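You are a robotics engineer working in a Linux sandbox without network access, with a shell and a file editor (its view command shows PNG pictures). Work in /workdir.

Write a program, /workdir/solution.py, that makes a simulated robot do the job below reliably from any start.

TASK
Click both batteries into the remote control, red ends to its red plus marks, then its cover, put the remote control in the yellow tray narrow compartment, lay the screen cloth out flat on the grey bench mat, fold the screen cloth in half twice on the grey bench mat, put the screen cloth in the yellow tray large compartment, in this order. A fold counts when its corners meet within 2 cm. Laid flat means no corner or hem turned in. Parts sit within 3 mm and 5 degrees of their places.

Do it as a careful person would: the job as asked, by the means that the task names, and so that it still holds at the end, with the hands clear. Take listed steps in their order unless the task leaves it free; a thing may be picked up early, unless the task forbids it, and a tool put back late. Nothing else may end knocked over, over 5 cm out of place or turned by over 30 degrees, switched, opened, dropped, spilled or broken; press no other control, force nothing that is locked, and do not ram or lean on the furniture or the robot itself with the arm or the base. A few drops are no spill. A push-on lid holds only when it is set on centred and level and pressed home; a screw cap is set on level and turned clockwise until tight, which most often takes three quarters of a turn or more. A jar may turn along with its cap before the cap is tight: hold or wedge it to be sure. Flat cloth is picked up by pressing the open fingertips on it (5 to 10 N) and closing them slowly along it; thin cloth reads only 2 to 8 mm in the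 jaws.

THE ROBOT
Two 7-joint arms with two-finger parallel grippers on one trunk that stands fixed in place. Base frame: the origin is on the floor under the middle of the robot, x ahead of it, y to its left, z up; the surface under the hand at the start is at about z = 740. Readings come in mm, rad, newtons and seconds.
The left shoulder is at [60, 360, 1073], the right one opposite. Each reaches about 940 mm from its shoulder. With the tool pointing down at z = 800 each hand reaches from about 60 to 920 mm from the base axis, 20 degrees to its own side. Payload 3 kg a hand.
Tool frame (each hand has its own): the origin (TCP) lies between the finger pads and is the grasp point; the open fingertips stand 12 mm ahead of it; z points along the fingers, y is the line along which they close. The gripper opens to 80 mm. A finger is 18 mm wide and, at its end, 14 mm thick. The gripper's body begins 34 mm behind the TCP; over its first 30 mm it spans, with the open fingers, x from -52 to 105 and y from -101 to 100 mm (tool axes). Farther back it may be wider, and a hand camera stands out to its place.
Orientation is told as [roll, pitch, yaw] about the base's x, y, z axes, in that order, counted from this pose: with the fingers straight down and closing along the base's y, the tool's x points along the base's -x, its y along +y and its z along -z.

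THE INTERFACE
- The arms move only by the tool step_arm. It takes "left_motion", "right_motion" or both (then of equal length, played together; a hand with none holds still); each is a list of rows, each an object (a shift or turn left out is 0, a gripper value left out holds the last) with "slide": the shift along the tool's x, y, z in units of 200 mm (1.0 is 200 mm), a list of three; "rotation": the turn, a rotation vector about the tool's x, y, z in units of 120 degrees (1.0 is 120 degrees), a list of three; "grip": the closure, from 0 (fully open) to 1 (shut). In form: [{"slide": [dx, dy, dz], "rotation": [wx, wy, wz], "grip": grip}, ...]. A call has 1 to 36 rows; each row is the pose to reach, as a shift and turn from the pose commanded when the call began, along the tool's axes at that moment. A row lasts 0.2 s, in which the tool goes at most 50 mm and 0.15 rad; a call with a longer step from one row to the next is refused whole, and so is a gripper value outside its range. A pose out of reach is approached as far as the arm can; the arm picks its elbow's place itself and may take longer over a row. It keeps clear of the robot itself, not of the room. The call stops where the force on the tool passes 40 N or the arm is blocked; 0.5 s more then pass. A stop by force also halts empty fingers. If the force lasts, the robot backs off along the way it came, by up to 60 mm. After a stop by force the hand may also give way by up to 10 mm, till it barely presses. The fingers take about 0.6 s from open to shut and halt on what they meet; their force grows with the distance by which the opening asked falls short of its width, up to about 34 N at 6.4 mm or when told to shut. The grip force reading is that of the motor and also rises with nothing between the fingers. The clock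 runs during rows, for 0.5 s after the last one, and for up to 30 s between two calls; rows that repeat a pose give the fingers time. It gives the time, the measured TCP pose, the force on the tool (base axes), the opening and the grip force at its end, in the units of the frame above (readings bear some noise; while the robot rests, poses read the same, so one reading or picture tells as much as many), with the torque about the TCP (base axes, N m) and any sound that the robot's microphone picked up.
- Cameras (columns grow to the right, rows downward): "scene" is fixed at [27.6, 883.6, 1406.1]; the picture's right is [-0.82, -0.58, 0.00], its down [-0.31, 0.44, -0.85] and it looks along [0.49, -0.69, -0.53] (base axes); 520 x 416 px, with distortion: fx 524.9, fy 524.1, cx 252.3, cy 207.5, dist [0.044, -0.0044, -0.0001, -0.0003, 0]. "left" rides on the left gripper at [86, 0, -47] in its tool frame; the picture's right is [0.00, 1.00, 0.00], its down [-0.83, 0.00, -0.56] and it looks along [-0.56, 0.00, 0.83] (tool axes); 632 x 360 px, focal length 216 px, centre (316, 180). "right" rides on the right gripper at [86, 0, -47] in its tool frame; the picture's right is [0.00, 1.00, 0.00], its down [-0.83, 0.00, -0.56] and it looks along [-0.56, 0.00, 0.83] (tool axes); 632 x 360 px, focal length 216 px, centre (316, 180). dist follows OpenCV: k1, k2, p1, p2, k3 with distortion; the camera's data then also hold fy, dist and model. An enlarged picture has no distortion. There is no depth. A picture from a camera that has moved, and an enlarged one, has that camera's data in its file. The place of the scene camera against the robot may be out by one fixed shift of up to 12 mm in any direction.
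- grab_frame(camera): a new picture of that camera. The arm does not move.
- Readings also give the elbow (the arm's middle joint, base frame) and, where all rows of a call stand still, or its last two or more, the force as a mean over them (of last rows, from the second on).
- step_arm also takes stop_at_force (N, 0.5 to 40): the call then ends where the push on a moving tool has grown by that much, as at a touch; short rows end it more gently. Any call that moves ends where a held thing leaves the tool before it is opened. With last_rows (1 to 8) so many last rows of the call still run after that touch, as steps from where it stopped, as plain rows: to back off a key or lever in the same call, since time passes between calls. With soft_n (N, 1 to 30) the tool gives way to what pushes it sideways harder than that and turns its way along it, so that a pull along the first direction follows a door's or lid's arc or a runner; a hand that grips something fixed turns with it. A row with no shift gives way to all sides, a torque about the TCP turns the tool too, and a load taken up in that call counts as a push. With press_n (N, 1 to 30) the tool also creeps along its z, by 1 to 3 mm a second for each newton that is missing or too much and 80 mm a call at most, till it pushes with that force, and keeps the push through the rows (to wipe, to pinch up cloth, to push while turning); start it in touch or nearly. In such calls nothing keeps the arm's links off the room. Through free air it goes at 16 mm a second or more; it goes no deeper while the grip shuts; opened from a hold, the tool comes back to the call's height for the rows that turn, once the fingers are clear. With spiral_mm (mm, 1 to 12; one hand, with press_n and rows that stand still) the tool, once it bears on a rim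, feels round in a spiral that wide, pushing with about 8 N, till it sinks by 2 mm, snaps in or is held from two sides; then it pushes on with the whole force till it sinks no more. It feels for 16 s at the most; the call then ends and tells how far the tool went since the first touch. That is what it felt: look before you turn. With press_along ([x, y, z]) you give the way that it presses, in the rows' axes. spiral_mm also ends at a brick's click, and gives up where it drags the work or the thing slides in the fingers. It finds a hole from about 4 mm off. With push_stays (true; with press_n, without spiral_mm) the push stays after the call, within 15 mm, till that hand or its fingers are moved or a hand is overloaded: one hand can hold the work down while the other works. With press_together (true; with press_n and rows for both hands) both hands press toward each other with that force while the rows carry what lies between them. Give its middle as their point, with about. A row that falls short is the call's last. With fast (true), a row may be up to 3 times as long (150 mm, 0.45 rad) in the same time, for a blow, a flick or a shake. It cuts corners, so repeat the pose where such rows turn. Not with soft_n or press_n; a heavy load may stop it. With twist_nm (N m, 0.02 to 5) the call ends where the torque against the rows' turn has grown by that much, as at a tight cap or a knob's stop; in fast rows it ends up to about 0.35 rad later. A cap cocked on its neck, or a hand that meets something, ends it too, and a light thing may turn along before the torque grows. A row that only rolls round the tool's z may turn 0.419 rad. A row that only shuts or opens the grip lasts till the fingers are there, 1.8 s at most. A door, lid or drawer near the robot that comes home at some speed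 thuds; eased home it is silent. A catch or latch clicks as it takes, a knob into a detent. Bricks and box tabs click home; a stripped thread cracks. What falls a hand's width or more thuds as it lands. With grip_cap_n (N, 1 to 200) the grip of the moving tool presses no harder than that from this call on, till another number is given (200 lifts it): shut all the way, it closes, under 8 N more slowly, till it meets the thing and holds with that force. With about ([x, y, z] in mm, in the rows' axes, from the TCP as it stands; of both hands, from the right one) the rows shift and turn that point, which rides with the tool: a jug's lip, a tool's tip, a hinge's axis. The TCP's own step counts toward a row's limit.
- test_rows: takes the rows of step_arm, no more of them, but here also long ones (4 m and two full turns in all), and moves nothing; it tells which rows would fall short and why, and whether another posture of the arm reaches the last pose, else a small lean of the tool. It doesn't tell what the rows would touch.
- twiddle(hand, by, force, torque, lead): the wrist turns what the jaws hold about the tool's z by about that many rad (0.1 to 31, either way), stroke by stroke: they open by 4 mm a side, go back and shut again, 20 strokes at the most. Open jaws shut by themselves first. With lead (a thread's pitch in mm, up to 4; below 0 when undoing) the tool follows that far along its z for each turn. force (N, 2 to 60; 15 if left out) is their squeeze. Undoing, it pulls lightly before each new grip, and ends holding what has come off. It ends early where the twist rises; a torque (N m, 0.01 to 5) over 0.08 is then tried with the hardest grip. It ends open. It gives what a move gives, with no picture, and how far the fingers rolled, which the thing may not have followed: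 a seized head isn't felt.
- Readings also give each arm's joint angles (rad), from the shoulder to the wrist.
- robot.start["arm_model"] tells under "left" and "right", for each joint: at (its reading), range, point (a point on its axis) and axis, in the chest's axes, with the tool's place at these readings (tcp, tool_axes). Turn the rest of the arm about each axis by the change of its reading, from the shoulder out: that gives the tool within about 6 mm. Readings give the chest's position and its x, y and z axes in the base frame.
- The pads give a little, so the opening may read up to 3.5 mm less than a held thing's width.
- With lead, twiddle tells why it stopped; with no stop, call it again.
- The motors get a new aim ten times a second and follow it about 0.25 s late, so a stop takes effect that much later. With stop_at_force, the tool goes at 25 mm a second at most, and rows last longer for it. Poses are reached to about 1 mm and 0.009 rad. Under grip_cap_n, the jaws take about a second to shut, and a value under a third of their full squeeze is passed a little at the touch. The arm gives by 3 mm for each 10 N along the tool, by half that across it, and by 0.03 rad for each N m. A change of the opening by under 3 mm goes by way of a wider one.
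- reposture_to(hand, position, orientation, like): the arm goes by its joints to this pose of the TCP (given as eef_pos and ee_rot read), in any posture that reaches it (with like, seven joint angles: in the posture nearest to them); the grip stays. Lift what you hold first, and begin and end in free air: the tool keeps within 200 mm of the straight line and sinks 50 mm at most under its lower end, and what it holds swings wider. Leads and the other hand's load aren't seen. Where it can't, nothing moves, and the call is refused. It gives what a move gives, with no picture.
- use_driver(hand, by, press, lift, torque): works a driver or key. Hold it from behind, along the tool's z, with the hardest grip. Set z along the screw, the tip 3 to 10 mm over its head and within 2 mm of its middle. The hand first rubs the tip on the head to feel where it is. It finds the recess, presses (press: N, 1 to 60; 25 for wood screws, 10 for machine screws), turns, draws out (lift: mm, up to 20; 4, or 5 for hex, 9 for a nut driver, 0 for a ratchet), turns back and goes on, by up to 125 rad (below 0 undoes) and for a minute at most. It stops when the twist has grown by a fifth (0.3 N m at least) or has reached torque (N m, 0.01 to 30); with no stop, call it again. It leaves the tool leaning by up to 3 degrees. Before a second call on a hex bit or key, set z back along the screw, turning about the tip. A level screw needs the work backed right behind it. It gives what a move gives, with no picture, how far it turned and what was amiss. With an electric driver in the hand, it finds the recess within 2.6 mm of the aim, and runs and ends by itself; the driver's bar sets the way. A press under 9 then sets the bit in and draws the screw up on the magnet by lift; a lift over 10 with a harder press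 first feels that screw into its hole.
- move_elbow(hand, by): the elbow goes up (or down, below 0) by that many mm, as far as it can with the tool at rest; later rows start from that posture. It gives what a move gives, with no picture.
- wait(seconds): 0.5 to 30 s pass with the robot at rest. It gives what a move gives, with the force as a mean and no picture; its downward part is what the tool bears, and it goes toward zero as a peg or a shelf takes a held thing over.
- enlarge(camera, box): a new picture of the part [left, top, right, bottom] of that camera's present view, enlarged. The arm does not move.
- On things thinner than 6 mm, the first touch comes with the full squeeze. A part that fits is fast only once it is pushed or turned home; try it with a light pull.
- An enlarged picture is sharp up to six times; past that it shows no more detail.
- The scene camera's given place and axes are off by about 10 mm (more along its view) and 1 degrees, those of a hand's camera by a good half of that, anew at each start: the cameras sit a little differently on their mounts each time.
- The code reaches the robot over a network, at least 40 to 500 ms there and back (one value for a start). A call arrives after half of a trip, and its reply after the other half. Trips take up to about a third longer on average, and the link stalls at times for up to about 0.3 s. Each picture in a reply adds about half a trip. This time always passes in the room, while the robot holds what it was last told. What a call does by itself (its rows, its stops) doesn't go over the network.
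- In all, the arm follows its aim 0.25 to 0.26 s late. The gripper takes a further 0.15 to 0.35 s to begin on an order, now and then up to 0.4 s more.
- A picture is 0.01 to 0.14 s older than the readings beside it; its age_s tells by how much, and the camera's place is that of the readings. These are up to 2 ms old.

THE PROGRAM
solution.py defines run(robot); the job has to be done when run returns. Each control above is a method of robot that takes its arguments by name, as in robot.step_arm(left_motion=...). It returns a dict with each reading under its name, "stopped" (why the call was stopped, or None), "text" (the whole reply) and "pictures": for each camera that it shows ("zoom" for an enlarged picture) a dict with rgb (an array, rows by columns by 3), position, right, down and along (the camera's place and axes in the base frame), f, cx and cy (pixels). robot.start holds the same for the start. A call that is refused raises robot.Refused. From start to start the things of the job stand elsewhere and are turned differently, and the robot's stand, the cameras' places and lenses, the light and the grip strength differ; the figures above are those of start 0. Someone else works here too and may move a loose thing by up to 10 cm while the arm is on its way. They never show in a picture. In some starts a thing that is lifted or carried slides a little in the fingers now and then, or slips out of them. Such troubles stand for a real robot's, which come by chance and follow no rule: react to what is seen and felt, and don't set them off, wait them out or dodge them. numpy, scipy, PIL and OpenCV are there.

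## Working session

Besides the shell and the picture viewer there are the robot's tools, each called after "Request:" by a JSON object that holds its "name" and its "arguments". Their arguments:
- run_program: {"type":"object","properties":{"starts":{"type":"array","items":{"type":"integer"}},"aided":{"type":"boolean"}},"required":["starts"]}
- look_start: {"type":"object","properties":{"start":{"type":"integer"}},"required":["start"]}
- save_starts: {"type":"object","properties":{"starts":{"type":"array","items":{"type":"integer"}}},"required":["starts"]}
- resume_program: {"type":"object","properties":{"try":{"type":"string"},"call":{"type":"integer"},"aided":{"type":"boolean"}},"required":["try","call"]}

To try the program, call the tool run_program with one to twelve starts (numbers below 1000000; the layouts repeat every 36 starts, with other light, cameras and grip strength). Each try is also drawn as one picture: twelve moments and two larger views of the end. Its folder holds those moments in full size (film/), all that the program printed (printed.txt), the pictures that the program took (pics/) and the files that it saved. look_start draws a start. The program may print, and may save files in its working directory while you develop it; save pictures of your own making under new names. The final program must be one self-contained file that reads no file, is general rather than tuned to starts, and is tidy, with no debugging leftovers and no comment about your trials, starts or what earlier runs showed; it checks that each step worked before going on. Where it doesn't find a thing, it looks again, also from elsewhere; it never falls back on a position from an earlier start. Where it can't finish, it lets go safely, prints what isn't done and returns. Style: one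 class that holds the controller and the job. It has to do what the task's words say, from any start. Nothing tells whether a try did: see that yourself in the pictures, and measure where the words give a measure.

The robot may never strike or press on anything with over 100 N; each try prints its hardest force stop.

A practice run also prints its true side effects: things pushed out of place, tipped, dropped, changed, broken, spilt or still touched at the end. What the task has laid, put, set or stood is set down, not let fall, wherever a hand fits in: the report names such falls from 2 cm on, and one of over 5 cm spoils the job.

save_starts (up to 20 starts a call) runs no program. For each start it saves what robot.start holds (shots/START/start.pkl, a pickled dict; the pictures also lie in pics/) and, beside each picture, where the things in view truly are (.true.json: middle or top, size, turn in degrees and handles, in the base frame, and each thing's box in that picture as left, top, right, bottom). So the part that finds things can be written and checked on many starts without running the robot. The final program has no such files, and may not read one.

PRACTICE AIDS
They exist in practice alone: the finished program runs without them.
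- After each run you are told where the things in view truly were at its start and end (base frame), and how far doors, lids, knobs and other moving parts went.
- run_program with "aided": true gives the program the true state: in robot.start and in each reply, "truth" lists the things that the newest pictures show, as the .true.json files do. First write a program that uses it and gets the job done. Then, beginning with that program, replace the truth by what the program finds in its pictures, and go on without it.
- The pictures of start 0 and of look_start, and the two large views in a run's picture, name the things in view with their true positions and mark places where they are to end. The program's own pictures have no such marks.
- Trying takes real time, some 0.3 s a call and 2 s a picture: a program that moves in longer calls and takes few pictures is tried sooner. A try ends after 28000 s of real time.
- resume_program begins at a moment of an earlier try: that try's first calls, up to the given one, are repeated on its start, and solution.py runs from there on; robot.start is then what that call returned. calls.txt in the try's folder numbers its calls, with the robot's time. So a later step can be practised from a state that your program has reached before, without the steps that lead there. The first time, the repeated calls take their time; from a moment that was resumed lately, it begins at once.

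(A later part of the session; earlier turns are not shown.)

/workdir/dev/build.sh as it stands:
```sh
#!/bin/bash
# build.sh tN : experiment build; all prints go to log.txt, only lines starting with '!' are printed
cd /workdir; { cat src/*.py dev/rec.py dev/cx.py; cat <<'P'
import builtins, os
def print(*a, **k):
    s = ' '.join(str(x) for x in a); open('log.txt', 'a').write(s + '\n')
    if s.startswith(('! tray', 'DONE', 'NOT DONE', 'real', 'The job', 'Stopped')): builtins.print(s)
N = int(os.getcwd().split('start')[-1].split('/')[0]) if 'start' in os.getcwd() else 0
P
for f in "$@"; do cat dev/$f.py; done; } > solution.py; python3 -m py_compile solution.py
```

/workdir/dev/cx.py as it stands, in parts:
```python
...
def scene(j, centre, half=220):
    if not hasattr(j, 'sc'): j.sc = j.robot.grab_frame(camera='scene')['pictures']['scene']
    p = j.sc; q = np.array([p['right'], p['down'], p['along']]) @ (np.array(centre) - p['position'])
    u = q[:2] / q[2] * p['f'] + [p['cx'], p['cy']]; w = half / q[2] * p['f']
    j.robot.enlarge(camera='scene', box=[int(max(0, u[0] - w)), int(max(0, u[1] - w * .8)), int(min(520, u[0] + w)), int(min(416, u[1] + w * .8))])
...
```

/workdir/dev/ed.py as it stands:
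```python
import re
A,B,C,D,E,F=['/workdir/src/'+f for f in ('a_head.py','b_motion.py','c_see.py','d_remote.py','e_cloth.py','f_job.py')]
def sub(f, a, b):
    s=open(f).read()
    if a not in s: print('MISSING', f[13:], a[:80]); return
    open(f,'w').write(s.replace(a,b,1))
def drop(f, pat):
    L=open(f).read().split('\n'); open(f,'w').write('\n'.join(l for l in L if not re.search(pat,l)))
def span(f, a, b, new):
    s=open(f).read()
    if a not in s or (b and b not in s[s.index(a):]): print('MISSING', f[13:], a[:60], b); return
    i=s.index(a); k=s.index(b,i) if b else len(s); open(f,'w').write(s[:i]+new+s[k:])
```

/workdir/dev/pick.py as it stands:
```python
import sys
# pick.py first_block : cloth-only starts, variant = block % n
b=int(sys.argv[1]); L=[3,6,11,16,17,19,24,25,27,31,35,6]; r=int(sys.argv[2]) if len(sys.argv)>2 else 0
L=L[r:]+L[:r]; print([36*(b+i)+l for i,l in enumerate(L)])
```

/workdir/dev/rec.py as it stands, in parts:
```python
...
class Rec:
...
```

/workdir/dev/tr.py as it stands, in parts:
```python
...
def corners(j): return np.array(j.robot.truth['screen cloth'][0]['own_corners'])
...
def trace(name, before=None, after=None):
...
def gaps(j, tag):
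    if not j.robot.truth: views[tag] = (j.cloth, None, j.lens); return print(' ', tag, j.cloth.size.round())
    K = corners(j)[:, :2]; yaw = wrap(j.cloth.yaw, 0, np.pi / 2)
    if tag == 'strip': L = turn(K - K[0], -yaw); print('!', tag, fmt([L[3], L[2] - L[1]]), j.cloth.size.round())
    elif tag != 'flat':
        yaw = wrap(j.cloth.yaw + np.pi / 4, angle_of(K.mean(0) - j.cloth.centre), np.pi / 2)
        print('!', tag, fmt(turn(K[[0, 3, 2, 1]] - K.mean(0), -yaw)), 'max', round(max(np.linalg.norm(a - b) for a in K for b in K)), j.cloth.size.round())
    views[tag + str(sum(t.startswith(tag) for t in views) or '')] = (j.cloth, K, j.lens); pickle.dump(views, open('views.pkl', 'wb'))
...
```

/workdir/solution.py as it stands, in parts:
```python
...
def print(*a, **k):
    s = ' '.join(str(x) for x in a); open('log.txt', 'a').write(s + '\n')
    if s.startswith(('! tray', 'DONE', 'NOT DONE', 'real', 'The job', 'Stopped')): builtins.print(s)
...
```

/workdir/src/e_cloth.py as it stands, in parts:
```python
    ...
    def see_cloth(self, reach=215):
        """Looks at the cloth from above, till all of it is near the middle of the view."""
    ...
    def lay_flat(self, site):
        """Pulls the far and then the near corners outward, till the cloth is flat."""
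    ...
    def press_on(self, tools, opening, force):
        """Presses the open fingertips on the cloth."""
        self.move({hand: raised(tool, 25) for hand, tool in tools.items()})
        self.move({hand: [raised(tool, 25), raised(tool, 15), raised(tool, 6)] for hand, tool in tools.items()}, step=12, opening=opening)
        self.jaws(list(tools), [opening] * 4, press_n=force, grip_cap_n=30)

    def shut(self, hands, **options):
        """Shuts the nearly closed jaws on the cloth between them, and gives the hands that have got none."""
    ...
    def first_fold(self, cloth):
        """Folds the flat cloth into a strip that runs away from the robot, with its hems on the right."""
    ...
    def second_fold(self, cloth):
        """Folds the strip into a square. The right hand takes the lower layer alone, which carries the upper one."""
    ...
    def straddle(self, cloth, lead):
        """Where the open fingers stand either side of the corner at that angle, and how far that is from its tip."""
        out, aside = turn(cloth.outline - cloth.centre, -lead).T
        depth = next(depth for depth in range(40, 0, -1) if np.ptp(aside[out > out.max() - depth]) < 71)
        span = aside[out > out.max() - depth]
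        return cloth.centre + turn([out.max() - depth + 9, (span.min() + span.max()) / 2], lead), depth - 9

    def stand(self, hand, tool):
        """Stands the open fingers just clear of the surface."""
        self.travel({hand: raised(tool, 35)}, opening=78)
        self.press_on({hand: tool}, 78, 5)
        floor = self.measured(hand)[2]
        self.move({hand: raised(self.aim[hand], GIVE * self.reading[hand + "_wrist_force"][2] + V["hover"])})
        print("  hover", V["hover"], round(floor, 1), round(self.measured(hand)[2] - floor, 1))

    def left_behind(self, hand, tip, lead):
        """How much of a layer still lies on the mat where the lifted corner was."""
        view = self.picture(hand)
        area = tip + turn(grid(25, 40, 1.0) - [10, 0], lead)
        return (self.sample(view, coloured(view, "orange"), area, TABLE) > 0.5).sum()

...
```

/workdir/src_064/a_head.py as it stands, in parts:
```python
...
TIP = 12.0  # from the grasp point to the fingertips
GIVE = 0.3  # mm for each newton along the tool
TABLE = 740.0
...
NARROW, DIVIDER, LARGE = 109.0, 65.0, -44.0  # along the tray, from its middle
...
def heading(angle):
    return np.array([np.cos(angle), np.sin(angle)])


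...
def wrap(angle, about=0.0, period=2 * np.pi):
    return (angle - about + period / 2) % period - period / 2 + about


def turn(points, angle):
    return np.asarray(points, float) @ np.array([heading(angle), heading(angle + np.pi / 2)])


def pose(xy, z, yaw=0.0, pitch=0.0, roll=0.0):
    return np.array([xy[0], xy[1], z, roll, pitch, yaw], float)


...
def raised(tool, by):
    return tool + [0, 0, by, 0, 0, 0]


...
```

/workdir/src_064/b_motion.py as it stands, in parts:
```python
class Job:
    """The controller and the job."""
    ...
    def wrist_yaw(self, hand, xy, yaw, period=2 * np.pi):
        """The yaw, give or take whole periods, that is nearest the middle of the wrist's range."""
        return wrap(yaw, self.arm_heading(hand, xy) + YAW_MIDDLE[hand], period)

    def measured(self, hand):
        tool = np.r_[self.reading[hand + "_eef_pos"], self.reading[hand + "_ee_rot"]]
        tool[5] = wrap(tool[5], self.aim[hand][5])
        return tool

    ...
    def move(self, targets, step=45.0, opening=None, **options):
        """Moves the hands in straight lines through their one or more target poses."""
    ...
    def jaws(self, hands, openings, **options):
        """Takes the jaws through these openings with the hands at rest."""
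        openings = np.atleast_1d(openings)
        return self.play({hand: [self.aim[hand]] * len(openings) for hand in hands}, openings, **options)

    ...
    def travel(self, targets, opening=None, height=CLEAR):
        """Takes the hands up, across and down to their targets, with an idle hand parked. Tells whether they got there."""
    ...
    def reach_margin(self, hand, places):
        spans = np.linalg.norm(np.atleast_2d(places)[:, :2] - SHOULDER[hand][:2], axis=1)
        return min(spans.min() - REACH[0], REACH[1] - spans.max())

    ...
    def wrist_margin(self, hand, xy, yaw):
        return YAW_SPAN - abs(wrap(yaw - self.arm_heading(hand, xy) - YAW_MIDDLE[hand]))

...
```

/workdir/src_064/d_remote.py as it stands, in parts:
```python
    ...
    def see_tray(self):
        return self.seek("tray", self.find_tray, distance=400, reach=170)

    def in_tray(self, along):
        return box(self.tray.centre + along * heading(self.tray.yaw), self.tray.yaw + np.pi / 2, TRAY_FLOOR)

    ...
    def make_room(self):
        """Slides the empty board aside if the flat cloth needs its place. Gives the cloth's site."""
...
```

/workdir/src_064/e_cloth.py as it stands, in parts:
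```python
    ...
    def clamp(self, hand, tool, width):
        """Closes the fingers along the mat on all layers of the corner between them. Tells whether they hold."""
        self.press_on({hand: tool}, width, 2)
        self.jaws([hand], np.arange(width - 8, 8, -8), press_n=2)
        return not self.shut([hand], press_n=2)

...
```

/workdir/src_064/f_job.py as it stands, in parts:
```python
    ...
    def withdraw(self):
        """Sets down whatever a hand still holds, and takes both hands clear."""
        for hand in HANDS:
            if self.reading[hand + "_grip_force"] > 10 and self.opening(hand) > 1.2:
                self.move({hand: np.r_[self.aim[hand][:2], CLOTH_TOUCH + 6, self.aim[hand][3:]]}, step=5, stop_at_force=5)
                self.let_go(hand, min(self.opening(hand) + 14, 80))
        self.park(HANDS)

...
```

View /workdir/v/a.png

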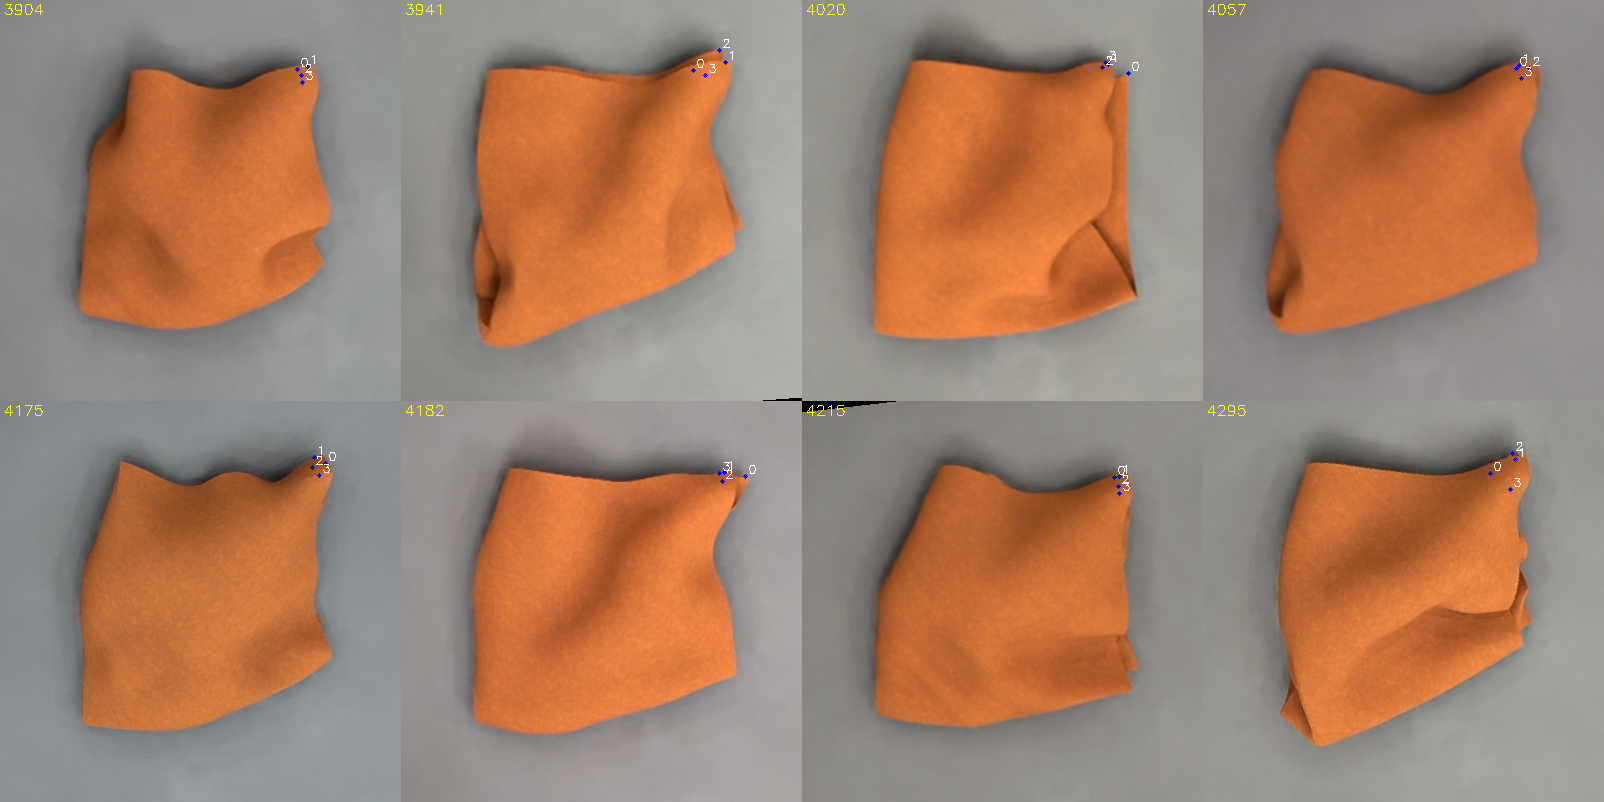

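```bash
cd /workdir && cat > /tmp/e.py <<'P'
exec(open('/workdir/dev/ed.py').read())
span(E,'    def stand(',None,'''    def clamp(self, cloth, lead):
        """Closes the left fingers, just clear of the mat, on the four loose corners. Gives how far they are from the tips."""
        place, depth = self.straddle(cloth, lead)
        tool = pose(place, TABLE + TIP, self.wrist_yaw("left", place, lead, np.pi))
        self.travel({"left": raised(tool, 35)}, opening=78)
        self.press_on({"left": tool}, 78, 5)
        self.move({"left": raised(self.aim["left"], GIVE * self.reading["left_wrist_force"][2] + 1.4)})
        self.jaws(["left"], np.arange(68, 8, -10))
        self.shut(["left"])
        return depth

    def smooth(self, lead):
        """Lets go of the corner, and flattens the ridge that the fingers have left in it."""
        grip = self.aim["left"].copy()
        self.jaws(["left"], [16, 28, 40, 44, 44])
        self.move({"left": raised(grip, 50)}, step=15)
        self.peek("free", lead)
        ahead, start, end = V["pat"]
        tool = pose(grip[:2] + ahead * heading(lead), grip[2] - 6, grip[5])
        self.move({"left": [raised(tool, 56)] * 4}, opening=start)
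        self.move({"left": raised(tool, 2)}, step=10, stop_at_force=4)
        self.jaws(["left"], np.linspace(start, end, 4), press_n=3)
        self.move({"left": raised(tool, 50)}, step=15)
        self.peek("pat", lead)

    def square_up(self, cloth, lead):
        """Squeezes the four loose corners together, and lets the layers settle under them."""
        self.clamp(cloth, lead)
        grip, lift = self.aim["left"].copy(), V["lift"]
        self.move({"left": [pose(grip[:2] + ahead * heading(lead), z, grip[5]) for ahead, z in ((-0.2 * lift, 759 + lift), (0.2 * lift, 759))]}, step=15)
        self.smooth(lead)

    def carry_cloth(self, cloth, lead):
        """Hangs the cloth by its four loose corners, and lays it along a diagonal of the large compartment."""
        def merit(end):
            places = goal.centre + np.outer([20, 95], heading(end))
            wrist = min(self.wrist_margin(hand, place, grip[5] + end - lead) for place in places)
            return min(self.reach_margin(hand, places), 200 * wrist - 20, 40) - abs(wrap(end - lead))

        hand, goal = "left", self.in_tray(LARGE)
        depth = self.clamp(cloth, lead)
        grip = self.aim[hand].copy()
        end = max(goal.yaw + np.pi / 4 + np.arange(4) * np.pi / 2, key=merit)
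        rest = goal.centre + (113 - depth) * heading(end)
        yaw = self.wrist_yaw(hand, rest, grip[5] + end - lead)
        self.move({hand: [pose(grip[:2] - back * heading(lead), z, grip[5]) for back, z in ((0, 780), (50, 880), (70, 935))]}, step=20)
        self.move({hand: [pose(rest - back * heading(end), z, yaw) for back, z in ((70, 935), (70, 870), (0, 763))]}, step=18)
        if V["wiggle"]:
            self.move({hand: [pose(rest + aside * heading(end + np.pi / 2), 768, yaw + aside / 120) for aside in (15, -15, 15, -15, 15, -15, 0)] + [pose(rest, 763, yaw)]}, step=30)
        self.smooth(end)
        self.cloth = goal

    def fold_cloth(self):
        site = self.make_room()
        self.first_fold(self.lay_flat(site))
        strip = self.see_cloth()
        self.second_fold(strip)
        self.lead = wrap(strip.yaw, 0, np.pi) - np.pi / 4
        cloth = self.see_cloth(140)
        self.square_up(cloth, wrap(cloth.yaw + np.pi / 4, self.lead, np.pi / 2))

    def stow_cloth(self):
        self.see_tray()
        cloth = self.see_cloth(140)
        self.carry_cloth(cloth, wrap(cloth.yaw + np.pi / 4, self.lead, np.pi / 2))
        self.see_cloth(140)
''')
sub(E,'''    def left_behind''','''    def left_behind''') if 0 else None
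P
python3 /tmp/e.py
cat > dev/v3.py <<'P'
v = N // 36 % 12
V = dict(txt=0, spine=8.5, hem=3.5, lift=[0, 45, 90][v % 3], pat=[(0, 0, 0), (-25, 20, 56), (12, 0, 0), (-10, 6, 36)][v // 3], wiggle=v % 2)
def peek(j, tag, lead):
    t = j.measured('left'); scene(j, np.r_[t[:2] - 70 * heading(lead), 770], 170); K = corners(j)[[0, 3, 2, 1]]; c = j.robot.truth['screen cloth'][0]
    g = lambda K: round(max(np.linalg.norm(a - b) for a in K for b in K))
    print('  peek', len(j.robot.log) - 1, tag, ' '.join('(%d %d %d)' % tuple(k) for k in np.round(np.c_[turn(K[:, :2] - K[:, :2].mean(0), -lead), K[:, 2] - K[:, 2].min()])), '%d/%d' % (g(K[:, :2]), g(K)), 'top', int(c['top_z']), c['lies_open'])
Job.peek = peek
trace('square_up', before=lambda j, *a: gaps(j, 'q') or j.peek('q0', a[1]))
def run(robot):
    j = Job(Rec(robot)); print('V', V)
    for step in (j.survey, j.fold_cloth, j.stow_cloth):
        try: step()
        except Unfinished as e: print('NOT DONE', e)
    j.withdraw()
P
dev/build.sh tr v3; python3 dev/pick.py 120 6
```

```text
[4344, 4381, 4419, 4459, 4499, 4506, 4539, 4578, 4619, 4660, 4697, 4735]
```

Request:
{"name": "run_program", "arguments": {"starts": [4344,4381,4419,4459,4499,4506,4539,4578,4619,4660,4697,4735], "aided": true}}

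```text
start 4344: the program ran to its end; ended at 345 s after 151 calls; force stops 0; side effects: none; picture: runs/067_start4344/film.png
truly, at the start (base frame, mm): remote control middle [476.0, -255.0, 761.0], turned -164.0 degrees; battery middle [400.0, -210.0, 755.0], turned -164.0 degrees; battery middle [390.0, -175.0, 755.0], turned 16.0 degrees; battery cover middle [501.0, -162.0, 757.0], turned -170.0 degrees; yellow tray narrow compartment top [651.0, 422.0, 744.0], turned -82.0 degrees; screen cloth middle [471.0, 96.0, 753.0], its own corners [[372.0, -26.0, 741.0], [580.0, 7.0, 741.0], [565.0, 205.0, 743.0], [349.0, 175.0, 742.0]], 43% lying open; grey bench mat top [480.0, 111.0, 740.0], turned 0.0 degrees; yellow tray large compartment top [499.0, 400.0, 744.0], turned -82.0 degrees; remote board middle [464.0, -215.0, 745.0], turned 106.0 degrees; red loom middle [570.0, -436.0, 743.0]; yellow loom middle [670.0, -436.0, 743.0]; red plug middle [547.0, -518.0, 745.0], turned -85.0 degrees; red plug middle [593.0, -518.0, 745.0], turned -95.0 degrees; yellow tray middle [544.0, 406.0, 752.0], turned -82.0 degrees; yellow plug middle [647.0, -518.0, 745.0], turned -76.0 degrees; yellow plug middle [693.0, -518.0, 745.0], turned -109.0 degrees
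truly, at the end (base frame, mm): remote control middle [476.0, -255.0, 761.0], turned -164.0 degrees; battery middle [400.0, -210.0, 755.0], turned -164.0 degrees; battery middle [390.0, -175.0, 755.0], turned 16.0 degrees; battery cover middle [501.0, -162.0, 757.0], turned -170.0 degrees; yellow tray narrow compartment top [651.0, 422.0, 744.0], turned -82.0 degrees; screen cloth middle [503.0, 395.0, 752.0], its own corners [[585.0, 325.0, 745.0], [585.0, 339.0, 754.0], [594.0, 342.0, 747.0], [591.0, 340.0, 746.0]], 26% lying open; grey bench mat top [480.0, 111.0, 740.0], turned 0.0 degrees; yellow tray large compartment top [499.0, 400.0, 744.0], turned -82.0 degrees; pilot bulb middle [550.0, 610.0, 765.0], turned -90.0 degrees; cartridge fuse middle [550.0, 700.0, 764.0], turned -90.0 degrees; red plug middle [547.0, -518.0, 745.0], turned -85.0 degrees; control knob middle [595.0, 610.0, 756.0], turned -40.0 degrees; control knob middle [597.0, 655.0, 756.0], turned -125.0 degrees; control knob middle [595.0, 700.0, 756.0], turned -70.0 degrees; red plug middle [593.0, -518.0, 745.0], turned -95.0 degrees; smoothing capacitor middle [647.0, 685.0, 778.0], turned -90.0 degrees
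! tray (3 -12) (0 4) (1 7) (-5 0) max 19 [165. 158.]

start 4381: the program ran to its end; ended at 310 s after 151 calls; force stops 0; side effects: none; picture: runs/067_start4381/film.png
truly, at the start (base frame, mm): remote control middle [434.0, -270.0, 761.0], turned 153.0 degrees; battery middle [410.0, -185.0, 755.0], turned 153.0 degrees; battery middle [426.0, -153.0, 755.0], turned -27.0 degrees; battery cover middle [516.0, -219.0, 757.0], turned 147.0 degrees; yellow tray narrow compartment top [562.0, 429.0, 744.0], turned -83.0 degrees; screen cloth middle [503.0, 58.0, 753.0], its own corners [[430.0, -82.0, 741.0], [627.0, -7.0, 741.0], [572.0, 183.0, 744.0], [367.0, 110.0, 742.0]], 43% lying open; grey bench mat top [480.0, 111.0, 740.0], turned 0.0 degrees; yellow tray large compartment top [410.0, 409.0, 744.0], turned -83.0 degrees; remote board middle [453.0, -232.0, 745.0], turned 63.0 degrees; yellow tray middle [454.0, 415.0, 752.0], turned -83.0 degrees; red loom middle [570.0, -436.0, 743.0]
truly, at the end (base frame, mm): remote control middle [434.0, -270.0, 761.0], turned 153.0 degrees; battery middle [410.0, -185.0, 755.0], turned 153.0 degrees; battery middle [426.0, -153.0, 755.0], turned -27.0 degrees; battery cover middle [516.0, -219.0, 757.0], turned 147.0 degrees; yellow tray narrow compartment top [562.0, 429.0, 744.0], turned -83.0 degrees; screen cloth middle [415.0, 409.0, 756.0], its own corners [[485.0, 336.0, 745.0], [501.0, 337.0, 745.0], [500.0, 354.0, 745.0], [481.0, 348.0, 750.0]], 23% lying open; grey bench mat top [480.0, 111.0, 740.0], turned 0.0 degrees; yellow tray large compartment top [410.0, 409.0, 744.0], turned -83.0 degrees; pilot bulb middle [550.0, 610.0, 765.0], turned -90.0 degrees; cartridge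 fuse middle [550.0, 700.0, 764.0], turned -90.0 degrees; red plug middle [547.0, -518.0, 745.0], turned -85.0 degrees; control knob middle [595.0, 610.0, 756.0], turned -40.0 degrees; control knob middle [597.0, 655.0, 756.0], turned -125.0 degrees; yellow tray middle [454.0, 415.0, 752.0], turned -83.0 degrees; control knob middle [595.0, 700.0, 756.0], turned -70.0 degrees; red plug middle [593.0, -518.0, 745.0], turned -95.0 degrees
! tray (0 -10) (-11 -4) (-1 13) (11 1) max 23 [160. 158.]

start 4419: the program ran to its end; ended at 291 s after 155 calls; force stops 0; side effects: none; picture: runs/067_start4419/film.png
truly, at the start (base frame, mm): remote control middle [380.0, -349.0, 761.0], turned 174.0 degrees; battery middle [327.0, -279.0, 755.0], turned 174.0 degrees; battery middle [331.0, -243.0, 755.0], turned -6.0 degrees; battery cover middle [439.0, -273.0, 757.0], turned 168.0 degrees; yellow tray narrow compartment top [678.0, 380.0, 744.0], turned -88.0 degrees; screen cloth middle [538.0, 107.0, 753.0], its own corners [[428.0, -6.0, 741.0], [638.0, 8.0, 741.0], [641.0, 206.0, 744.0], [423.0, 196.0, 742.0]], 42% lying open; grey bench mat top [480.0, 111.0, 740.0], turned 0.0 degrees; yellow tray large compartment top [524.0, 375.0, 744.0], turned -88.0 degrees; red loom middle [570.0, -436.0, 743.0]; red plug middle [547.0, -518.0, 745.0], turned -85.0 degrees; red plug middle [593.0, -518.0, 745.0], turned -95.0 degrees; remote board middle [384.0, -308.0, 745.0], turned 84.0 degrees; yellow loom middle [670.0, -436.0, 743.0]; yellow plug middle [647.0, -518.0, 745.0], turned -76.0 degrees; yellow plug middle [693.0, -518.0, 745.0], turned -109.0 degrees
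truly, at the end (base frame, mm): remote control middle [380.0, -349.0, 761.0], turned 174.0 degrees; battery middle [327.0, -279.0, 755.0], turned 174.0 degrees; battery middle [331.0, -243.0, 755.0], turned -6.0 degrees; battery cover middle [439.0, -273.0, 757.0], turned 168.0 degrees; yellow tray narrow compartment top [678.0, 380.0, 744.0], turned -88.0 degrees; screen cloth middle [533.0, 377.0, 757.0], its own corners [[610.0, 302.0, 745.0], [611.0, 315.0, 745.0], [602.0, 312.0, 748.0], [599.0, 303.0, 747.0]], 23% lying open; grey bench mat top [480.0, 111.0, 740.0], turned 0.0 degrees; yellow tray large compartment top [524.0, 375.0, 744.0], turned -88.0 degrees; pilot bulb middle [550.0, 610.0, 765.0], turned -90.0 degrees; cartridge fuse middle [550.0, 700.0, 764.0], turned -90.0 degrees; red plug middle [547.0, -518.0, 745.0], turned -85.0 degrees; control knob middle [595.0, 610.0, 756.0], turned -40.0 degrees; control knob middle [597.0, 655.0, 756.0], turned -125.0 degrees; control knob middle [595.0, 700.0, 756.0], turned -70.0 degrees; red plug middle [593.0, -518.0, 745.0], turned -95.0 degrees; smoothing capacitor middle [647.0, 685.0, 778.0], turned -90.0 degrees
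! tray (7 -2) (-2 -8) (-5 1) (0 9) max 17 [161. 151.]

start 4459: the program ran to its end; ended at 308 s after 154 calls; force stops 3, the hardest at 40 N; side effects: none; picture: runs/067_start4459/film.png
truly, at the start (base frame, mm): remote control middle [446.0, -407.0, 761.0], turned -122.0 degrees; battery middle [360.0, -424.0, 755.0], turned -122.0 degrees; battery middle [329.0, -404.0, 755.0], turned 58.0 degrees; battery cover middle [404.0, -321.0, 757.0], turned -128.0 degrees; yellow tray narrow compartment top [628.0, 348.0, 744.0], turned -70.0 degrees; screen cloth middle [531.0, -23.0, 753.0], its own corners [[419.0, -133.0, 741.0], [629.0, -123.0, 741.0], [636.0, 75.0, 744.0], [418.0, 70.0, 742.0]], 44% lying open; grey bench mat top [480.0, 10.0, 740.0], turned 0.0 degrees; yellow tray large compartment top [485.0, 295.0, 744.0], turned -70.0 degrees; remote board middle [411.0, -385.0, 745.0], turned 148.0 degrees; red loom middle [570.0, -536.0, 743.0]; red plug middle [547.0, -618.0, 745.0], turned -85.0 degrees; red plug middle [593.0, -618.0, 745.0], turned -95.0 degrees; yellow loom middle [670.0, -536.0, 743.0]; yellow plug middle [647.0, -618.0, 745.0], turned -76.0 degrees; yellow tray middle [526.0, 310.0, 752.0], turned -70.0 degrees
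truly, at the end (base frame, mm): remote control middle [446.0, -407.0, 761.0], turned -122.0 degrees; battery middle [360.0, -424.0, 755.0], turned -122.0 degrees; battery middle [329.0, -404.0, 755.0], turned 58.0 degrees; battery cover middle [404.0, -321.0, 757.0], turned -128.0 degrees; yellow tray narrow compartment top [628.0, 348.0, 744.0], turned -70.0 degrees; screen cloth middle [490.0, 296.0, 754.0], its own corners [[588.0, 258.0, 745.0], [587.0, 260.0, 750.0], [587.0, 266.0, 749.0], [583.0, 271.0, 747.0]], 25% lying open; grey bench mat top [480.0, 10.0, 740.0], turned 0.0 degrees; yellow tray large compartment top [485.0, 295.0, 744.0], turned -70.0 degrees; cartridge fuse middle [550.0, 600.0, 764.0], turned -90.0 degrees; pilot bulb middle [550.0, 510.0, 765.0], turned -90.0 degrees; red plug middle [547.0, -618.0, 745.0], turned -85.0 degrees; control knob middle [595.0, 600.0, 756.0], turned -70.0 degrees; red loom middle [570.0, -536.0, 743.0]; control knob middle [597.0, 555.0, 756.0], turned -125.0 degrees; red plug middle [593.0, -618.0, 745.0], turned -95.0 degrees; control knob middle [595.0, 510.0, 756.0], turned -40.0 degrees
! tray (4 -4) (-6 5) (0 2) (2 -3) max 14 [167. 151.]

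start 4499: the program ran to its end; ended at 268 s after 143 calls; force stops 0; side effects: none; picture: runs/067_start4499/film.png
truly, at the start (base frame, mm): remote control middle [456.0, -308.0, 761.0], turned -165.0 degrees; battery middle [381.0, -260.0, 755.0], turned -165.0 degrees; battery middle [372.0, -225.0, 755.0], turned 15.0 degrees; battery cover middle [483.0, -216.0, 757.0], turned -171.0 degrees; yellow tray narrow compartment top [591.0, 453.0, 744.0], turned -87.0 degrees; screen cloth middle [539.0, 72.0, 753.0], its own corners [[446.0, -55.0, 741.0], [652.0, -11.0, 741.0], [627.0, 186.0, 744.0], [413.0, 145.0, 742.0]], 43% lying open; grey bench mat top [480.0, 111.0, 740.0], turned 0.0 degrees; yellow tray large compartment top [438.0, 446.0, 744.0], turned -87.0 degrees; red loom middle [570.0, -436.0, 743.0]; remote board middle [445.0, -267.0, 745.0], turned 105.0 degrees; yellow loom middle [670.0, -436.0, 743.0]; red plug middle [547.0, -518.0, 745.0], turned -85.0 degrees; red plug middle [593.0, -518.0, 745.0], turned -95.0 degrees; yellow plug middle [647.0, -518.0, 745.0], turned -76.0 degrees; yellow plug middle [693.0, -518.0, 745.0], turned -109.0 degrees
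truly, at the end (base frame, mm): remote control middle [456.0, -308.0, 761.0], turned -165.0 degrees; battery middle [381.0, -260.0, 755.0], turned -165.0 degrees; battery middle [372.0, -225.0, 755.0], turned 15.0 degrees; battery cover middle [483.0, -216.0, 757.0], turned -171.0 degrees; yellow tray narrow compartment top [591.0, 453.0, 744.0], turned -87.0 degrees; screen cloth middle [449.0, 440.0, 754.0], its own corners [[525.0, 379.0, 745.0], [516.0, 380.0, 752.0], [519.0, 383.0, 750.0], [531.0, 398.0, 747.0]], 21% lying open; grey bench mat top [480.0, 111.0, 740.0], turned 0.0 degrees; yellow tray large compartment top [438.0, 446.0, 744.0], turned -87.0 degrees; pilot bulb middle [550.0, 610.0, 765.0], turned -90.0 degrees; cartridge fuse middle [550.0, 700.0, 764.0], turned -90.0 degrees; red plug middle [547.0, -518.0, 745.0], turned -85.0 degrees; yellow tray middle [482.0, 448.0, 752.0], turned -87.0 degrees; control knob middle [595.0, 610.0, 756.0], turned -40.0 degrees; control knob middle [597.0, 655.0, 756.0], turned -125.0 degrees; control knob middle [595.0, 700.0, 756.0], turned -70.0 degrees; red plug middle [593.0, -518.0, 745.0], turned -95.0 degrees
! tray (6 -3) (-3 15) (-1 -4) (-1 -8) max 23 [161. 148.]

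start 4506: the program ran to its end; ended at 306 s after 151 calls; force stops 1, the hardest at 40 N; side effects: none; picture: runs/067_start4506/film.png
truly, at the start (base frame, mm): remote control middle [396.0, -265.0, 761.0], turned 91.0 degrees; battery middle [460.0, -205.0, 755.0], turned 91.0 degrees; battery middle [496.0, -204.0, 755.0], turned -89.0 degrees; battery cover middle [478.0, -315.0, 757.0], turned 85.0 degrees; yellow tray narrow compartment top [565.0, 399.0, 744.0], turned -105.0 degrees; screen cloth middle [483.0, 176.0, 753.0], its own corners [[363.0, 74.0, 741.0], [574.0, 70.0, 741.0], [595.0, 266.0, 743.0], [377.0, 276.0, 742.0]], 43% lying open; grey bench mat top [480.0, 160.0, 740.0], turned 0.0 degrees; yellow tray large compartment top [417.0, 439.0, 744.0], turned -105.0 degrees; remote board middle [438.0, -265.0, 745.0], turned 1.0 degrees; red loom middle [570.0, -386.0, 743.0]; yellow loom middle [670.0, -386.0, 743.0]; red plug middle [547.0, -468.0, 745.0], turned -85.0 degrees; red plug middle [593.0, -468.0, 745.0], turned -95.0 degrees; yellow plug middle [647.0, -468.0, 745.0], turned -76.0 degrees; yellow plug middle [693.0, -468.0, 745.0], turned -109.0 degrees
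truly, at the end (base frame, mm): remote control middle [396.0, -265.0, 761.0], turned 91.0 degrees; battery middle [460.0, -205.0, 755.0], turned 91.0 degrees; battery middle [496.0, -204.0, 755.0], turned -89.0 degrees; battery cover middle [478.0, -315.0, 757.0], turned 85.0 degrees; yellow tray narrow compartment top [565.0, 399.0, 744.0], turned -105.0 degrees; screen cloth middle [439.0, 438.0, 757.0], its own corners [[497.0, 360.0, 745.0], [501.0, 352.0, 745.0], [492.0, 355.0, 746.0], [488.0, 362.0, 747.0]], 21% lying open; grey bench mat top [480.0, 160.0, 740.0], turned 0.0 degrees; yellow tray large compartment top [417.0, 439.0, 744.0], turned -105.0 degrees; pilot bulb middle [550.0, 660.0, 765.0], turned -90.0 degrees; yellow tray middle [460.0, 428.0, 752.0], turned -105.0 degrees; cartridge fuse middle [550.0, 750.0, 764.0], turned -90.0 degrees; control knob middle [595.0, 660.0, 756.0], turned -40.0 degrees; red plug middle [547.0, -468.0, 745.0], turned -85.0 degrees; control knob middle [597.0, 705.0, 756.0], turned -125.0 degrees; control knob middle [595.0, 750.0, 756.0], turned -70.0 degrees; red plug middle [593.0, -468.0, 745.0], turned -95.0 degrees
! tray (-1 4) (-7 -3) (1 -3) (8 3) max 16 [158. 149.]

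start 4539: the program ran to its end; ended at 259 s after 143 calls; force stops 0; side effects: none; picture: runs/067_start4539/film.png
truly, at the start (base frame, mm): remote control middle [483.0, -230.0, 761.0], turned -173.0 degrees; battery middle [416.0, -173.0, 755.0], turned -173.0 degrees; battery middle [412.0, -137.0, 755.0], turned 7.0 degrees; battery cover middle [523.0, -142.0, 757.0], turned -179.0 degrees; yellow tray narrow compartment top [622.0, 398.0, 744.0], turned -90.0 degrees; screen cloth middle [527.0, 87.0, 753.0], its own corners [[438.0, -42.0, 741.0], [642.0, 8.0, 741.0], [612.0, 203.0, 744.0], [399.0, 156.0, 742.0]], 43% lying open; grey bench mat top [480.0, 111.0, 740.0], turned 0.0 degrees; yellow tray large compartment top [468.0, 398.0, 744.0], turned -90.0 degrees; red loom middle [570.0, -436.0, 743.0]; remote board middle [478.0, -188.0, 745.0], turned 97.0 degrees; yellow loom middle [670.0, -436.0, 743.0]; red plug middle [547.0, -518.0, 745.0], turned -85.0 degrees; red plug middle [593.0, -518.0, 745.0], turned -95.0 degrees; yellow plug middle [647.0, -518.0, 745.0], turned -76.0 degrees; yellow plug middle [693.0, -518.0, 745.0], turned -109.0 degrees; yellow tray middle [513.0, 398.0, 752.0], turned -90.0 degrees
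truly, at the end (base frame, mm): remote control middle [483.0, -230.0, 761.0], turned -173.0 degrees; battery middle [416.0, -173.0, 755.0], turned -173.0 degrees; battery middle [412.0, -137.0, 755.0], turned 7.0 degrees; battery cover middle [523.0, -142.0, 757.0], turned -179.0 degrees; yellow tray narrow compartment top [622.0, 398.0, 744.0], turned -90.0 degrees; screen cloth middle [484.0, 400.0, 756.0], its own corners [[532.0, 312.0, 745.0], [547.0, 311.0, 747.0], [548.0, 317.0, 745.0], [533.0, 334.0, 748.0]], 24% lying open; grey bench mat top [480.0, 111.0, 740.0], turned 0.0 degrees; yellow tray large compartment top [468.0, 398.0, 744.0], turned -90.0 degrees; pilot bulb middle [550.0, 610.0, 765.0], turned -90.0 degrees; cartridge fuse middle [550.0, 700.0, 764.0], turned -90.0 degrees; red plug middle [547.0, -518.0, 745.0], turned -85.0 degrees; control knob middle [595.0, 610.0, 756.0], turned -40.0 degrees; control knob middle [597.0, 655.0, 756.0], turned -125.0 degrees; control knob middle [595.0, 700.0, 756.0], turned -70.0 degrees; red plug middle [593.0, -518.0, 745.0], turned -95.0 degrees; smoothing capacitor middle [647.0, 685.0, 778.0], turned -90.0 degrees
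! tray (1 -10) (-17 3) (6 6) (10 1) max 27 [163. 159.]

start 4578: the program ran to its end; ended at 245 s after 143 calls; force stops 0; side effects: none; picture: runs/067_start4578/film.png
truly, at the start (base frame, mm): remote control middle [396.0, -265.0, 761.0], turned 91.0 degrees; battery middle [460.0, -205.0, 755.0], turned 91.0 degrees; battery middle [496.0, -204.0, 755.0], turned -89.0 degrees; battery cover middle [478.0, -315.0, 757.0], turned 85.0 degrees; yellow tray narrow compartment top [565.0, 399.0, 744.0], turned -105.0 degrees; screen cloth middle [483.0, 176.0, 753.0], its own corners [[363.0, 74.0, 741.0], [574.0, 70.0, 741.0], [595.0, 266.0, 743.0], [377.0, 276.0, 742.0]], 43% lying open; grey bench mat top [480.0, 160.0, 740.0], turned 0.0 degrees; yellow tray large compartment top [417.0, 439.0, 744.0], turned -105.0 degrees; remote board middle [438.0, -265.0, 745.0], turned 1.0 degrees; yellow tray middle [460.0, 428.0, 752.0], turned -105.0 degrees; red loom middle [570.0, -386.0, 743.0]; yellow loom middle [670.0, -386.0, 743.0]; red plug middle [547.0, -468.0, 745.0], turned -85.0 degrees; red plug middle [593.0, -468.0, 745.0], turned -95.0 degrees; yellow plug middle [647.0, -468.0, 745.0], turned -76.0 degrees
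truly, at the end (base frame, mm): remote control middle [396.0, -265.0, 761.0], turned 91.0 degrees; battery middle [460.0, -205.0, 755.0], turned 91.0 degrees; battery middle [496.0, -204.0, 755.0], turned -89.0 degrees; battery cover middle [478.0, -315.0, 757.0], turned 85.0 degrees; yellow tray narrow compartment top [565.0, 399.0, 744.0], turned -105.0 degrees; screen cloth middle [427.0, 430.0, 758.0], its own corners [[468.0, 348.0, 746.0], [484.0, 337.0, 745.0], [496.0, 359.0, 745.0], [479.0, 356.0, 747.0]], 22% lying open; grey bench mat top [480.0, 160.0, 740.0], turned 0.0 degrees; yellow tray large compartment top [417.0, 439.0, 744.0], turned -105.0 degrees; pilot bulb middle [550.0, 660.0, 765.0], turned -90.0 degrees; yellow tray middle [460.0, 428.0, 752.0], turned -105.0 degrees; cartridge fuse middle [550.0, 750.0, 764.0], turned -90.0 degrees; control knob middle [595.0, 660.0, 756.0], turned -40.0 degrees; red plug middle [547.0, -468.0, 745.0], turned -85.0 degrees; control knob middle [597.0, 705.0, 756.0], turned -125.0 degrees; control knob middle [595.0, 750.0, 756.0], turned -70.0 degrees; red plug middle [593.0, -468.0, 745.0], turned -95.0 degrees
! tray (-6 -13) (-7 1) (0 17) (12 -5) max 30 [160. 162.]

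start 4619: the program ran to its end; ended at 282 s after 143 calls; force stops 0; side effects: none; picture: runs/067_start4619/film.png
truly, at the start (base frame, mm): remote control middle [374.0, -143.0, 761.0], turned -8.0 degrees; battery middle [425.0, -215.0, 755.0], turned -8.0 degrees; battery middle [420.0, -250.0, 755.0], turned 172.0 degrees; battery cover middle [313.0, -217.0, 757.0], turned -14.0 degrees; yellow tray narrow compartment top [600.0, 436.0, 744.0], turned -86.0 degrees; screen cloth middle [495.0, 66.0, 753.0], its own corners [[377.0, -38.0, 741.0], [588.0, -39.0, 741.0], [605.0, 158.0, 744.0], [387.0, 164.0, 742.0]], 43% lying open; grey bench mat top [480.0, 111.0, 740.0], turned 0.0 degrees; yellow tray large compartment top [447.0, 425.0, 744.0], turned -86.0 degrees; remote board middle [368.0, -184.0, 745.0], turned -98.0 degrees; red loom middle [570.0, -436.0, 743.0]; yellow loom middle [670.0, -436.0, 743.0]; red plug middle [547.0, -518.0, 745.0], turned -85.0 degrees; red plug middle [593.0, -518.0, 745.0], turned -95.0 degrees; yellow plug middle [647.0, -518.0, 745.0], turned -76.0 degrees; yellow plug middle [693.0, -518.0, 745.0], turned -109.0 degrees; yellow tray middle [491.0, 428.0, 752.0], turned -86.0 degrees
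truly, at the end (base frame, mm): remote control middle [374.0, -143.0, 761.0], turned -8.0 degrees; battery middle [425.0, -215.0, 755.0], turned -8.0 degrees; battery middle [420.0, -250.0, 755.0], turned 172.0 degrees; battery cover middle [313.0, -217.0, 757.0], turned -14.0 degrees; yellow tray narrow compartment top [600.0, 436.0, 744.0], turned -86.0 degrees; screen cloth middle [457.0, 418.0, 758.0], its own corners [[523.0, 356.0, 745.0], [538.0, 355.0, 745.0], [536.0, 363.0, 745.0], [499.0, 357.0, 745.0]], 20% lying open; grey bench mat top [480.0, 111.0, 740.0], turned 0.0 degrees; yellow tray large compartment top [447.0, 425.0, 744.0], turned -86.0 degrees; pilot bulb middle [550.0, 610.0, 765.0], turned -90.0 degrees; cartridge fuse middle [550.0, 700.0, 764.0], turned -90.0 degrees; red plug middle [547.0, -518.0, 745.0], turned -85.0 degrees; control knob middle [595.0, 610.0, 756.0], turned -40.0 degrees; control knob middle [597.0, 655.0, 756.0], turned -125.0 degrees; yellow tray middle [491.0, 428.0, 752.0], turned -86.0 degrees; control knob middle [595.0, 700.0, 756.0], turned -70.0 degrees; red plug middle [593.0, -518.0, 745.0], turned -95.0 degrees
! tray (0 -2) (-18 -17) (5 12) (12 7) max 39 [163. 141.]

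start 4660: the program ran to its end; ended at 336 s after 153 calls; force stops 0; side effects: none; picture: runs/067_start4660/film.png
truly, at the start (base frame, mm): remote control middle [453.0, -298.0, 761.0], turned -89.0 degrees; battery middle [389.0, -359.0, 755.0], turned -89.0 degrees; battery middle [353.0, -360.0, 755.0], turned 91.0 degrees; battery cover middle [370.0, -249.0, 757.0], turned -95.0 degrees; yellow tray narrow compartment top [642.0, 380.0, 744.0], turned -102.0 degrees; screen cloth middle [537.0, 122.0, 753.0], its own corners [[411.0, 29.0, 741.0], [620.0, 9.0, 741.0], [655.0, 204.0, 743.0], [439.0, 229.0, 742.0]], 43% lying open; grey bench mat top [480.0, 111.0, 740.0], turned 0.0 degrees; yellow tray large compartment top [492.0, 413.0, 744.0], turned -102.0 degrees; red loom middle [570.0, -436.0, 743.0]; yellow loom middle [670.0, -436.0, 743.0]; red plug middle [593.0, -518.0, 745.0], turned -95.0 degrees; red plug middle [547.0, -518.0, 745.0], turned -85.0 degrees; yellow plug middle [647.0, -518.0, 745.0], turned -76.0 degrees; yellow tray middle [536.0, 403.0, 752.0], turned -102.0 degrees; yellow plug middle [693.0, -518.0, 745.0], turned -109.0 degrees; remote board middle [411.0, -299.0, 745.0], turned -179.0 degrees
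truly, at the end (base frame, mm): remote control middle [453.0, -298.0, 761.0], turned -89.0 degrees; battery middle [389.0, -359.0, 755.0], turned -89.0 degrees; battery middle [353.0, -360.0, 755.0], turned 91.0 degrees; battery cover middle [370.0, -249.0, 757.0], turned -95.0 degrees; yellow tray narrow compartment top [642.0, 380.0, 744.0], turned -102.0 degrees; screen cloth middle [488.0, 406.0, 754.0], its own corners [[533.0, 314.0, 745.0], [529.0, 307.0, 751.0], [528.0, 310.0, 746.0], [525.0, 314.0, 746.0]], 25% lying open; grey bench mat top [480.0, 111.0, 740.0], turned 0.0 degrees; yellow tray large compartment top [492.0, 413.0, 744.0], turned -102.0 degrees; pilot bulb middle [550.0, 610.0, 765.0], turned -90.0 degrees; cartridge fuse middle [550.0, 700.0, 764.0], turned -90.0 degrees; red plug middle [547.0, -518.0, 745.0], turned -85.0 degrees; control knob middle [595.0, 610.0, 756.0], turned -40.0 degrees; control knob middle [597.0, 655.0, 756.0], turned -125.0 degrees; control knob middle [595.0, 700.0, 756.0], turned -70.0 degrees; red plug middle [593.0, -518.0, 745.0], turned -95.0 degrees; smoothing capacitor middle [647.0, 685.0, 778.0], turned -90.0 degrees
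! tray (-1 5) (-4 -2) (1 -1) (4 -2) max 8 [161. 166.]

start 4697: the program ran to its end; ended at 350 s after 168 calls; force stops 0; side effects: none; picture: runs/067_start4697/film.png
truly, at the start (base frame, mm): remote control middle [503.0, -124.0, 761.0], turned 12.0 degrees; battery middle [576.0, -175.0, 755.0], turned 12.0 degrees; battery middle [583.0, -210.0, 755.0], turned -168.0 degrees; battery cover middle [471.0, -214.0, 757.0], turned 6.0 degrees; yellow tray narrow compartment top [573.0, 455.0, 744.0], turned -108.0 degrees; screen cloth middle [520.0, 158.0, 753.0], its own corners [[434.0, 27.0, 741.0], [637.0, 82.0, 741.0], [602.0, 276.0, 744.0], [390.0, 224.0, 742.0]], 43% lying open; grey bench mat top [480.0, 210.0, 740.0], turned 0.0 degrees; yellow tray large compartment top [427.0, 501.0, 744.0], turned -108.0 degrees; red loom middle [570.0, -336.0, 743.0]; remote board middle [512.0, -165.0, 745.0], turned -78.0 degrees; red plug middle [547.0, -418.0, 745.0], turned -85.0 degrees; red plug middle [593.0, -418.0, 745.0], turned -95.0 degrees; yellow loom middle [670.0, -336.0, 743.0]; yellow plug middle [647.0, -418.0, 745.0], turned -76.0 degrees; yellow tray middle [469.0, 488.0, 752.0], turned -108.0 degrees; yellow plug middle [693.0, -418.0, 745.0], turned -109.0 degrees
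truly, at the end (base frame, mm): remote control middle [503.0, -124.0, 761.0], turned 12.0 degrees; battery middle [576.0, -175.0, 755.0], turned 12.0 degrees; battery middle [583.0, -210.0, 755.0], turned -168.0 degrees; battery cover middle [471.0, -214.0, 757.0], turned 6.0 degrees; yellow tray narrow compartment top [573.0, 455.0, 744.0], turned -108.0 degrees; screen cloth middle [442.0, 495.0, 755.0], its own corners [[479.0, 396.0, 745.0], [485.0, 403.0, 749.0], [478.0, 403.0, 752.0], [488.0, 406.0, 746.0]], 24% lying open; grey bench mat top [480.0, 210.0, 740.0], turned 0.0 degrees; yellow tray large compartment top [427.0, 501.0, 744.0], turned -108.0 degrees; yellow tray middle [469.0, 488.0, 752.0], turned -108.0 degrees; pilot bulb middle [550.0, 710.0, 765.0], turned -90.0 degrees; control knob middle [595.0, 710.0, 756.0], turned -40.0 degrees; cartridge fuse middle [550.0, 800.0, 764.0], turned -90.0 degrees; red plug middle [547.0, -418.0, 745.0], turned -85.0 degrees; control knob middle [597.0, 755.0, 756.0], turned -125.0 degrees; fuse cap middle [647.0, 720.0, 761.0], turned -90.0 degrees; red plug middle [593.0, -418.0, 745.0], turned -95.0 degrees
! tray (4 -6) (-1 7) (-3 -4) (0 3) max 13 [162. 152.]

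start 4735: the program ran to its end; ended at 284 s after 142 calls; force stops 0; side effects: none; picture: runs/067_start4735/film.png
truly, at the start (base frame, mm): remote control middle [487.0, -283.0, 761.0], turned 162.0 degrees; battery middle [451.0, -203.0, 755.0], turned 162.0 degrees; battery middle [462.0, -169.0, 755.0], turned -18.0 degrees; battery cover middle [560.0, -221.0, 757.0], turned 156.0 degrees; yellow tray narrow compartment top [640.0, 424.0, 744.0], turned -73.0 degrees; screen cloth middle [456.0, 85.0, 753.0], its own corners [[388.0, -57.0, 741.0], [583.0, 24.0, 741.0], [522.0, 212.0, 743.0], [319.0, 133.0, 742.0]], 43% lying open; grey bench mat top [480.0, 111.0, 740.0], turned 0.0 degrees; yellow tray large compartment top [493.0, 378.0, 744.0], turned -73.0 degrees; red loom middle [570.0, -436.0, 743.0]; remote board middle [500.0, -243.0, 745.0], turned 72.0 degrees; yellow tray middle [536.0, 391.0, 752.0], turned -73.0 degrees; yellow loom middle [670.0, -436.0, 743.0]; red plug middle [547.0, -518.0, 745.0], turned -85.0 degrees; red plug middle [593.0, -518.0, 745.0], turned -95.0 degrees; yellow plug middle [647.0, -518.0, 745.0], turned -76.0 degrees; yellow plug middle [693.0, -518.0, 745.0], turned -109.0 degrees
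truly, at the end (base frame, mm): remote control middle [487.0, -283.0, 761.0], turned 162.0 degrees; battery middle [451.0, -203.0, 755.0], turned 162.0 degrees; battery middle [462.0, -169.0, 755.0], turned -18.0 degrees; battery cover middle [560.0, -221.0, 757.0], turned 156.0 degrees; yellow tray narrow compartment top [640.0, 423.0, 744.0], turned -73.0 degrees; screen cloth middle [500.0, 366.0, 755.0], its own corners [[581.0, 310.0, 745.0], [582.0, 309.0, 748.0], [576.0, 307.0, 748.0], [578.0, 304.0, 746.0]], 23% lying open; grey bench mat top [480.0, 111.0, 740.0], turned 0.0 degrees; yellow tray large compartment top [493.0, 378.0, 744.0], turned -73.0 degrees; pilot bulb middle [550.0, 610.0, 765.0], turned -90.0 degrees; cartridge fuse middle [550.0, 700.0, 764.0], turned -90.0 degrees; red plug middle [547.0, -518.0, 745.0], turned -85.0 degrees; control knob middle [595.0, 610.0, 756.0], turned -40.0 degrees; control knob middle [597.0, 655.0, 756.0], turned -125.0 degrees; control knob middle [595.0, 700.0, 756.0], turned -70.0 degrees; red plug middle [593.0, -518.0, 745.0], turned -95.0 degrees; smoothing capacitor middle [647.0, 685.0, 778.0], turned -90.0 degrees
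! tray (0 3) (1 -4) (-2 -2) (1 3) max 7 [164. 146.]
```

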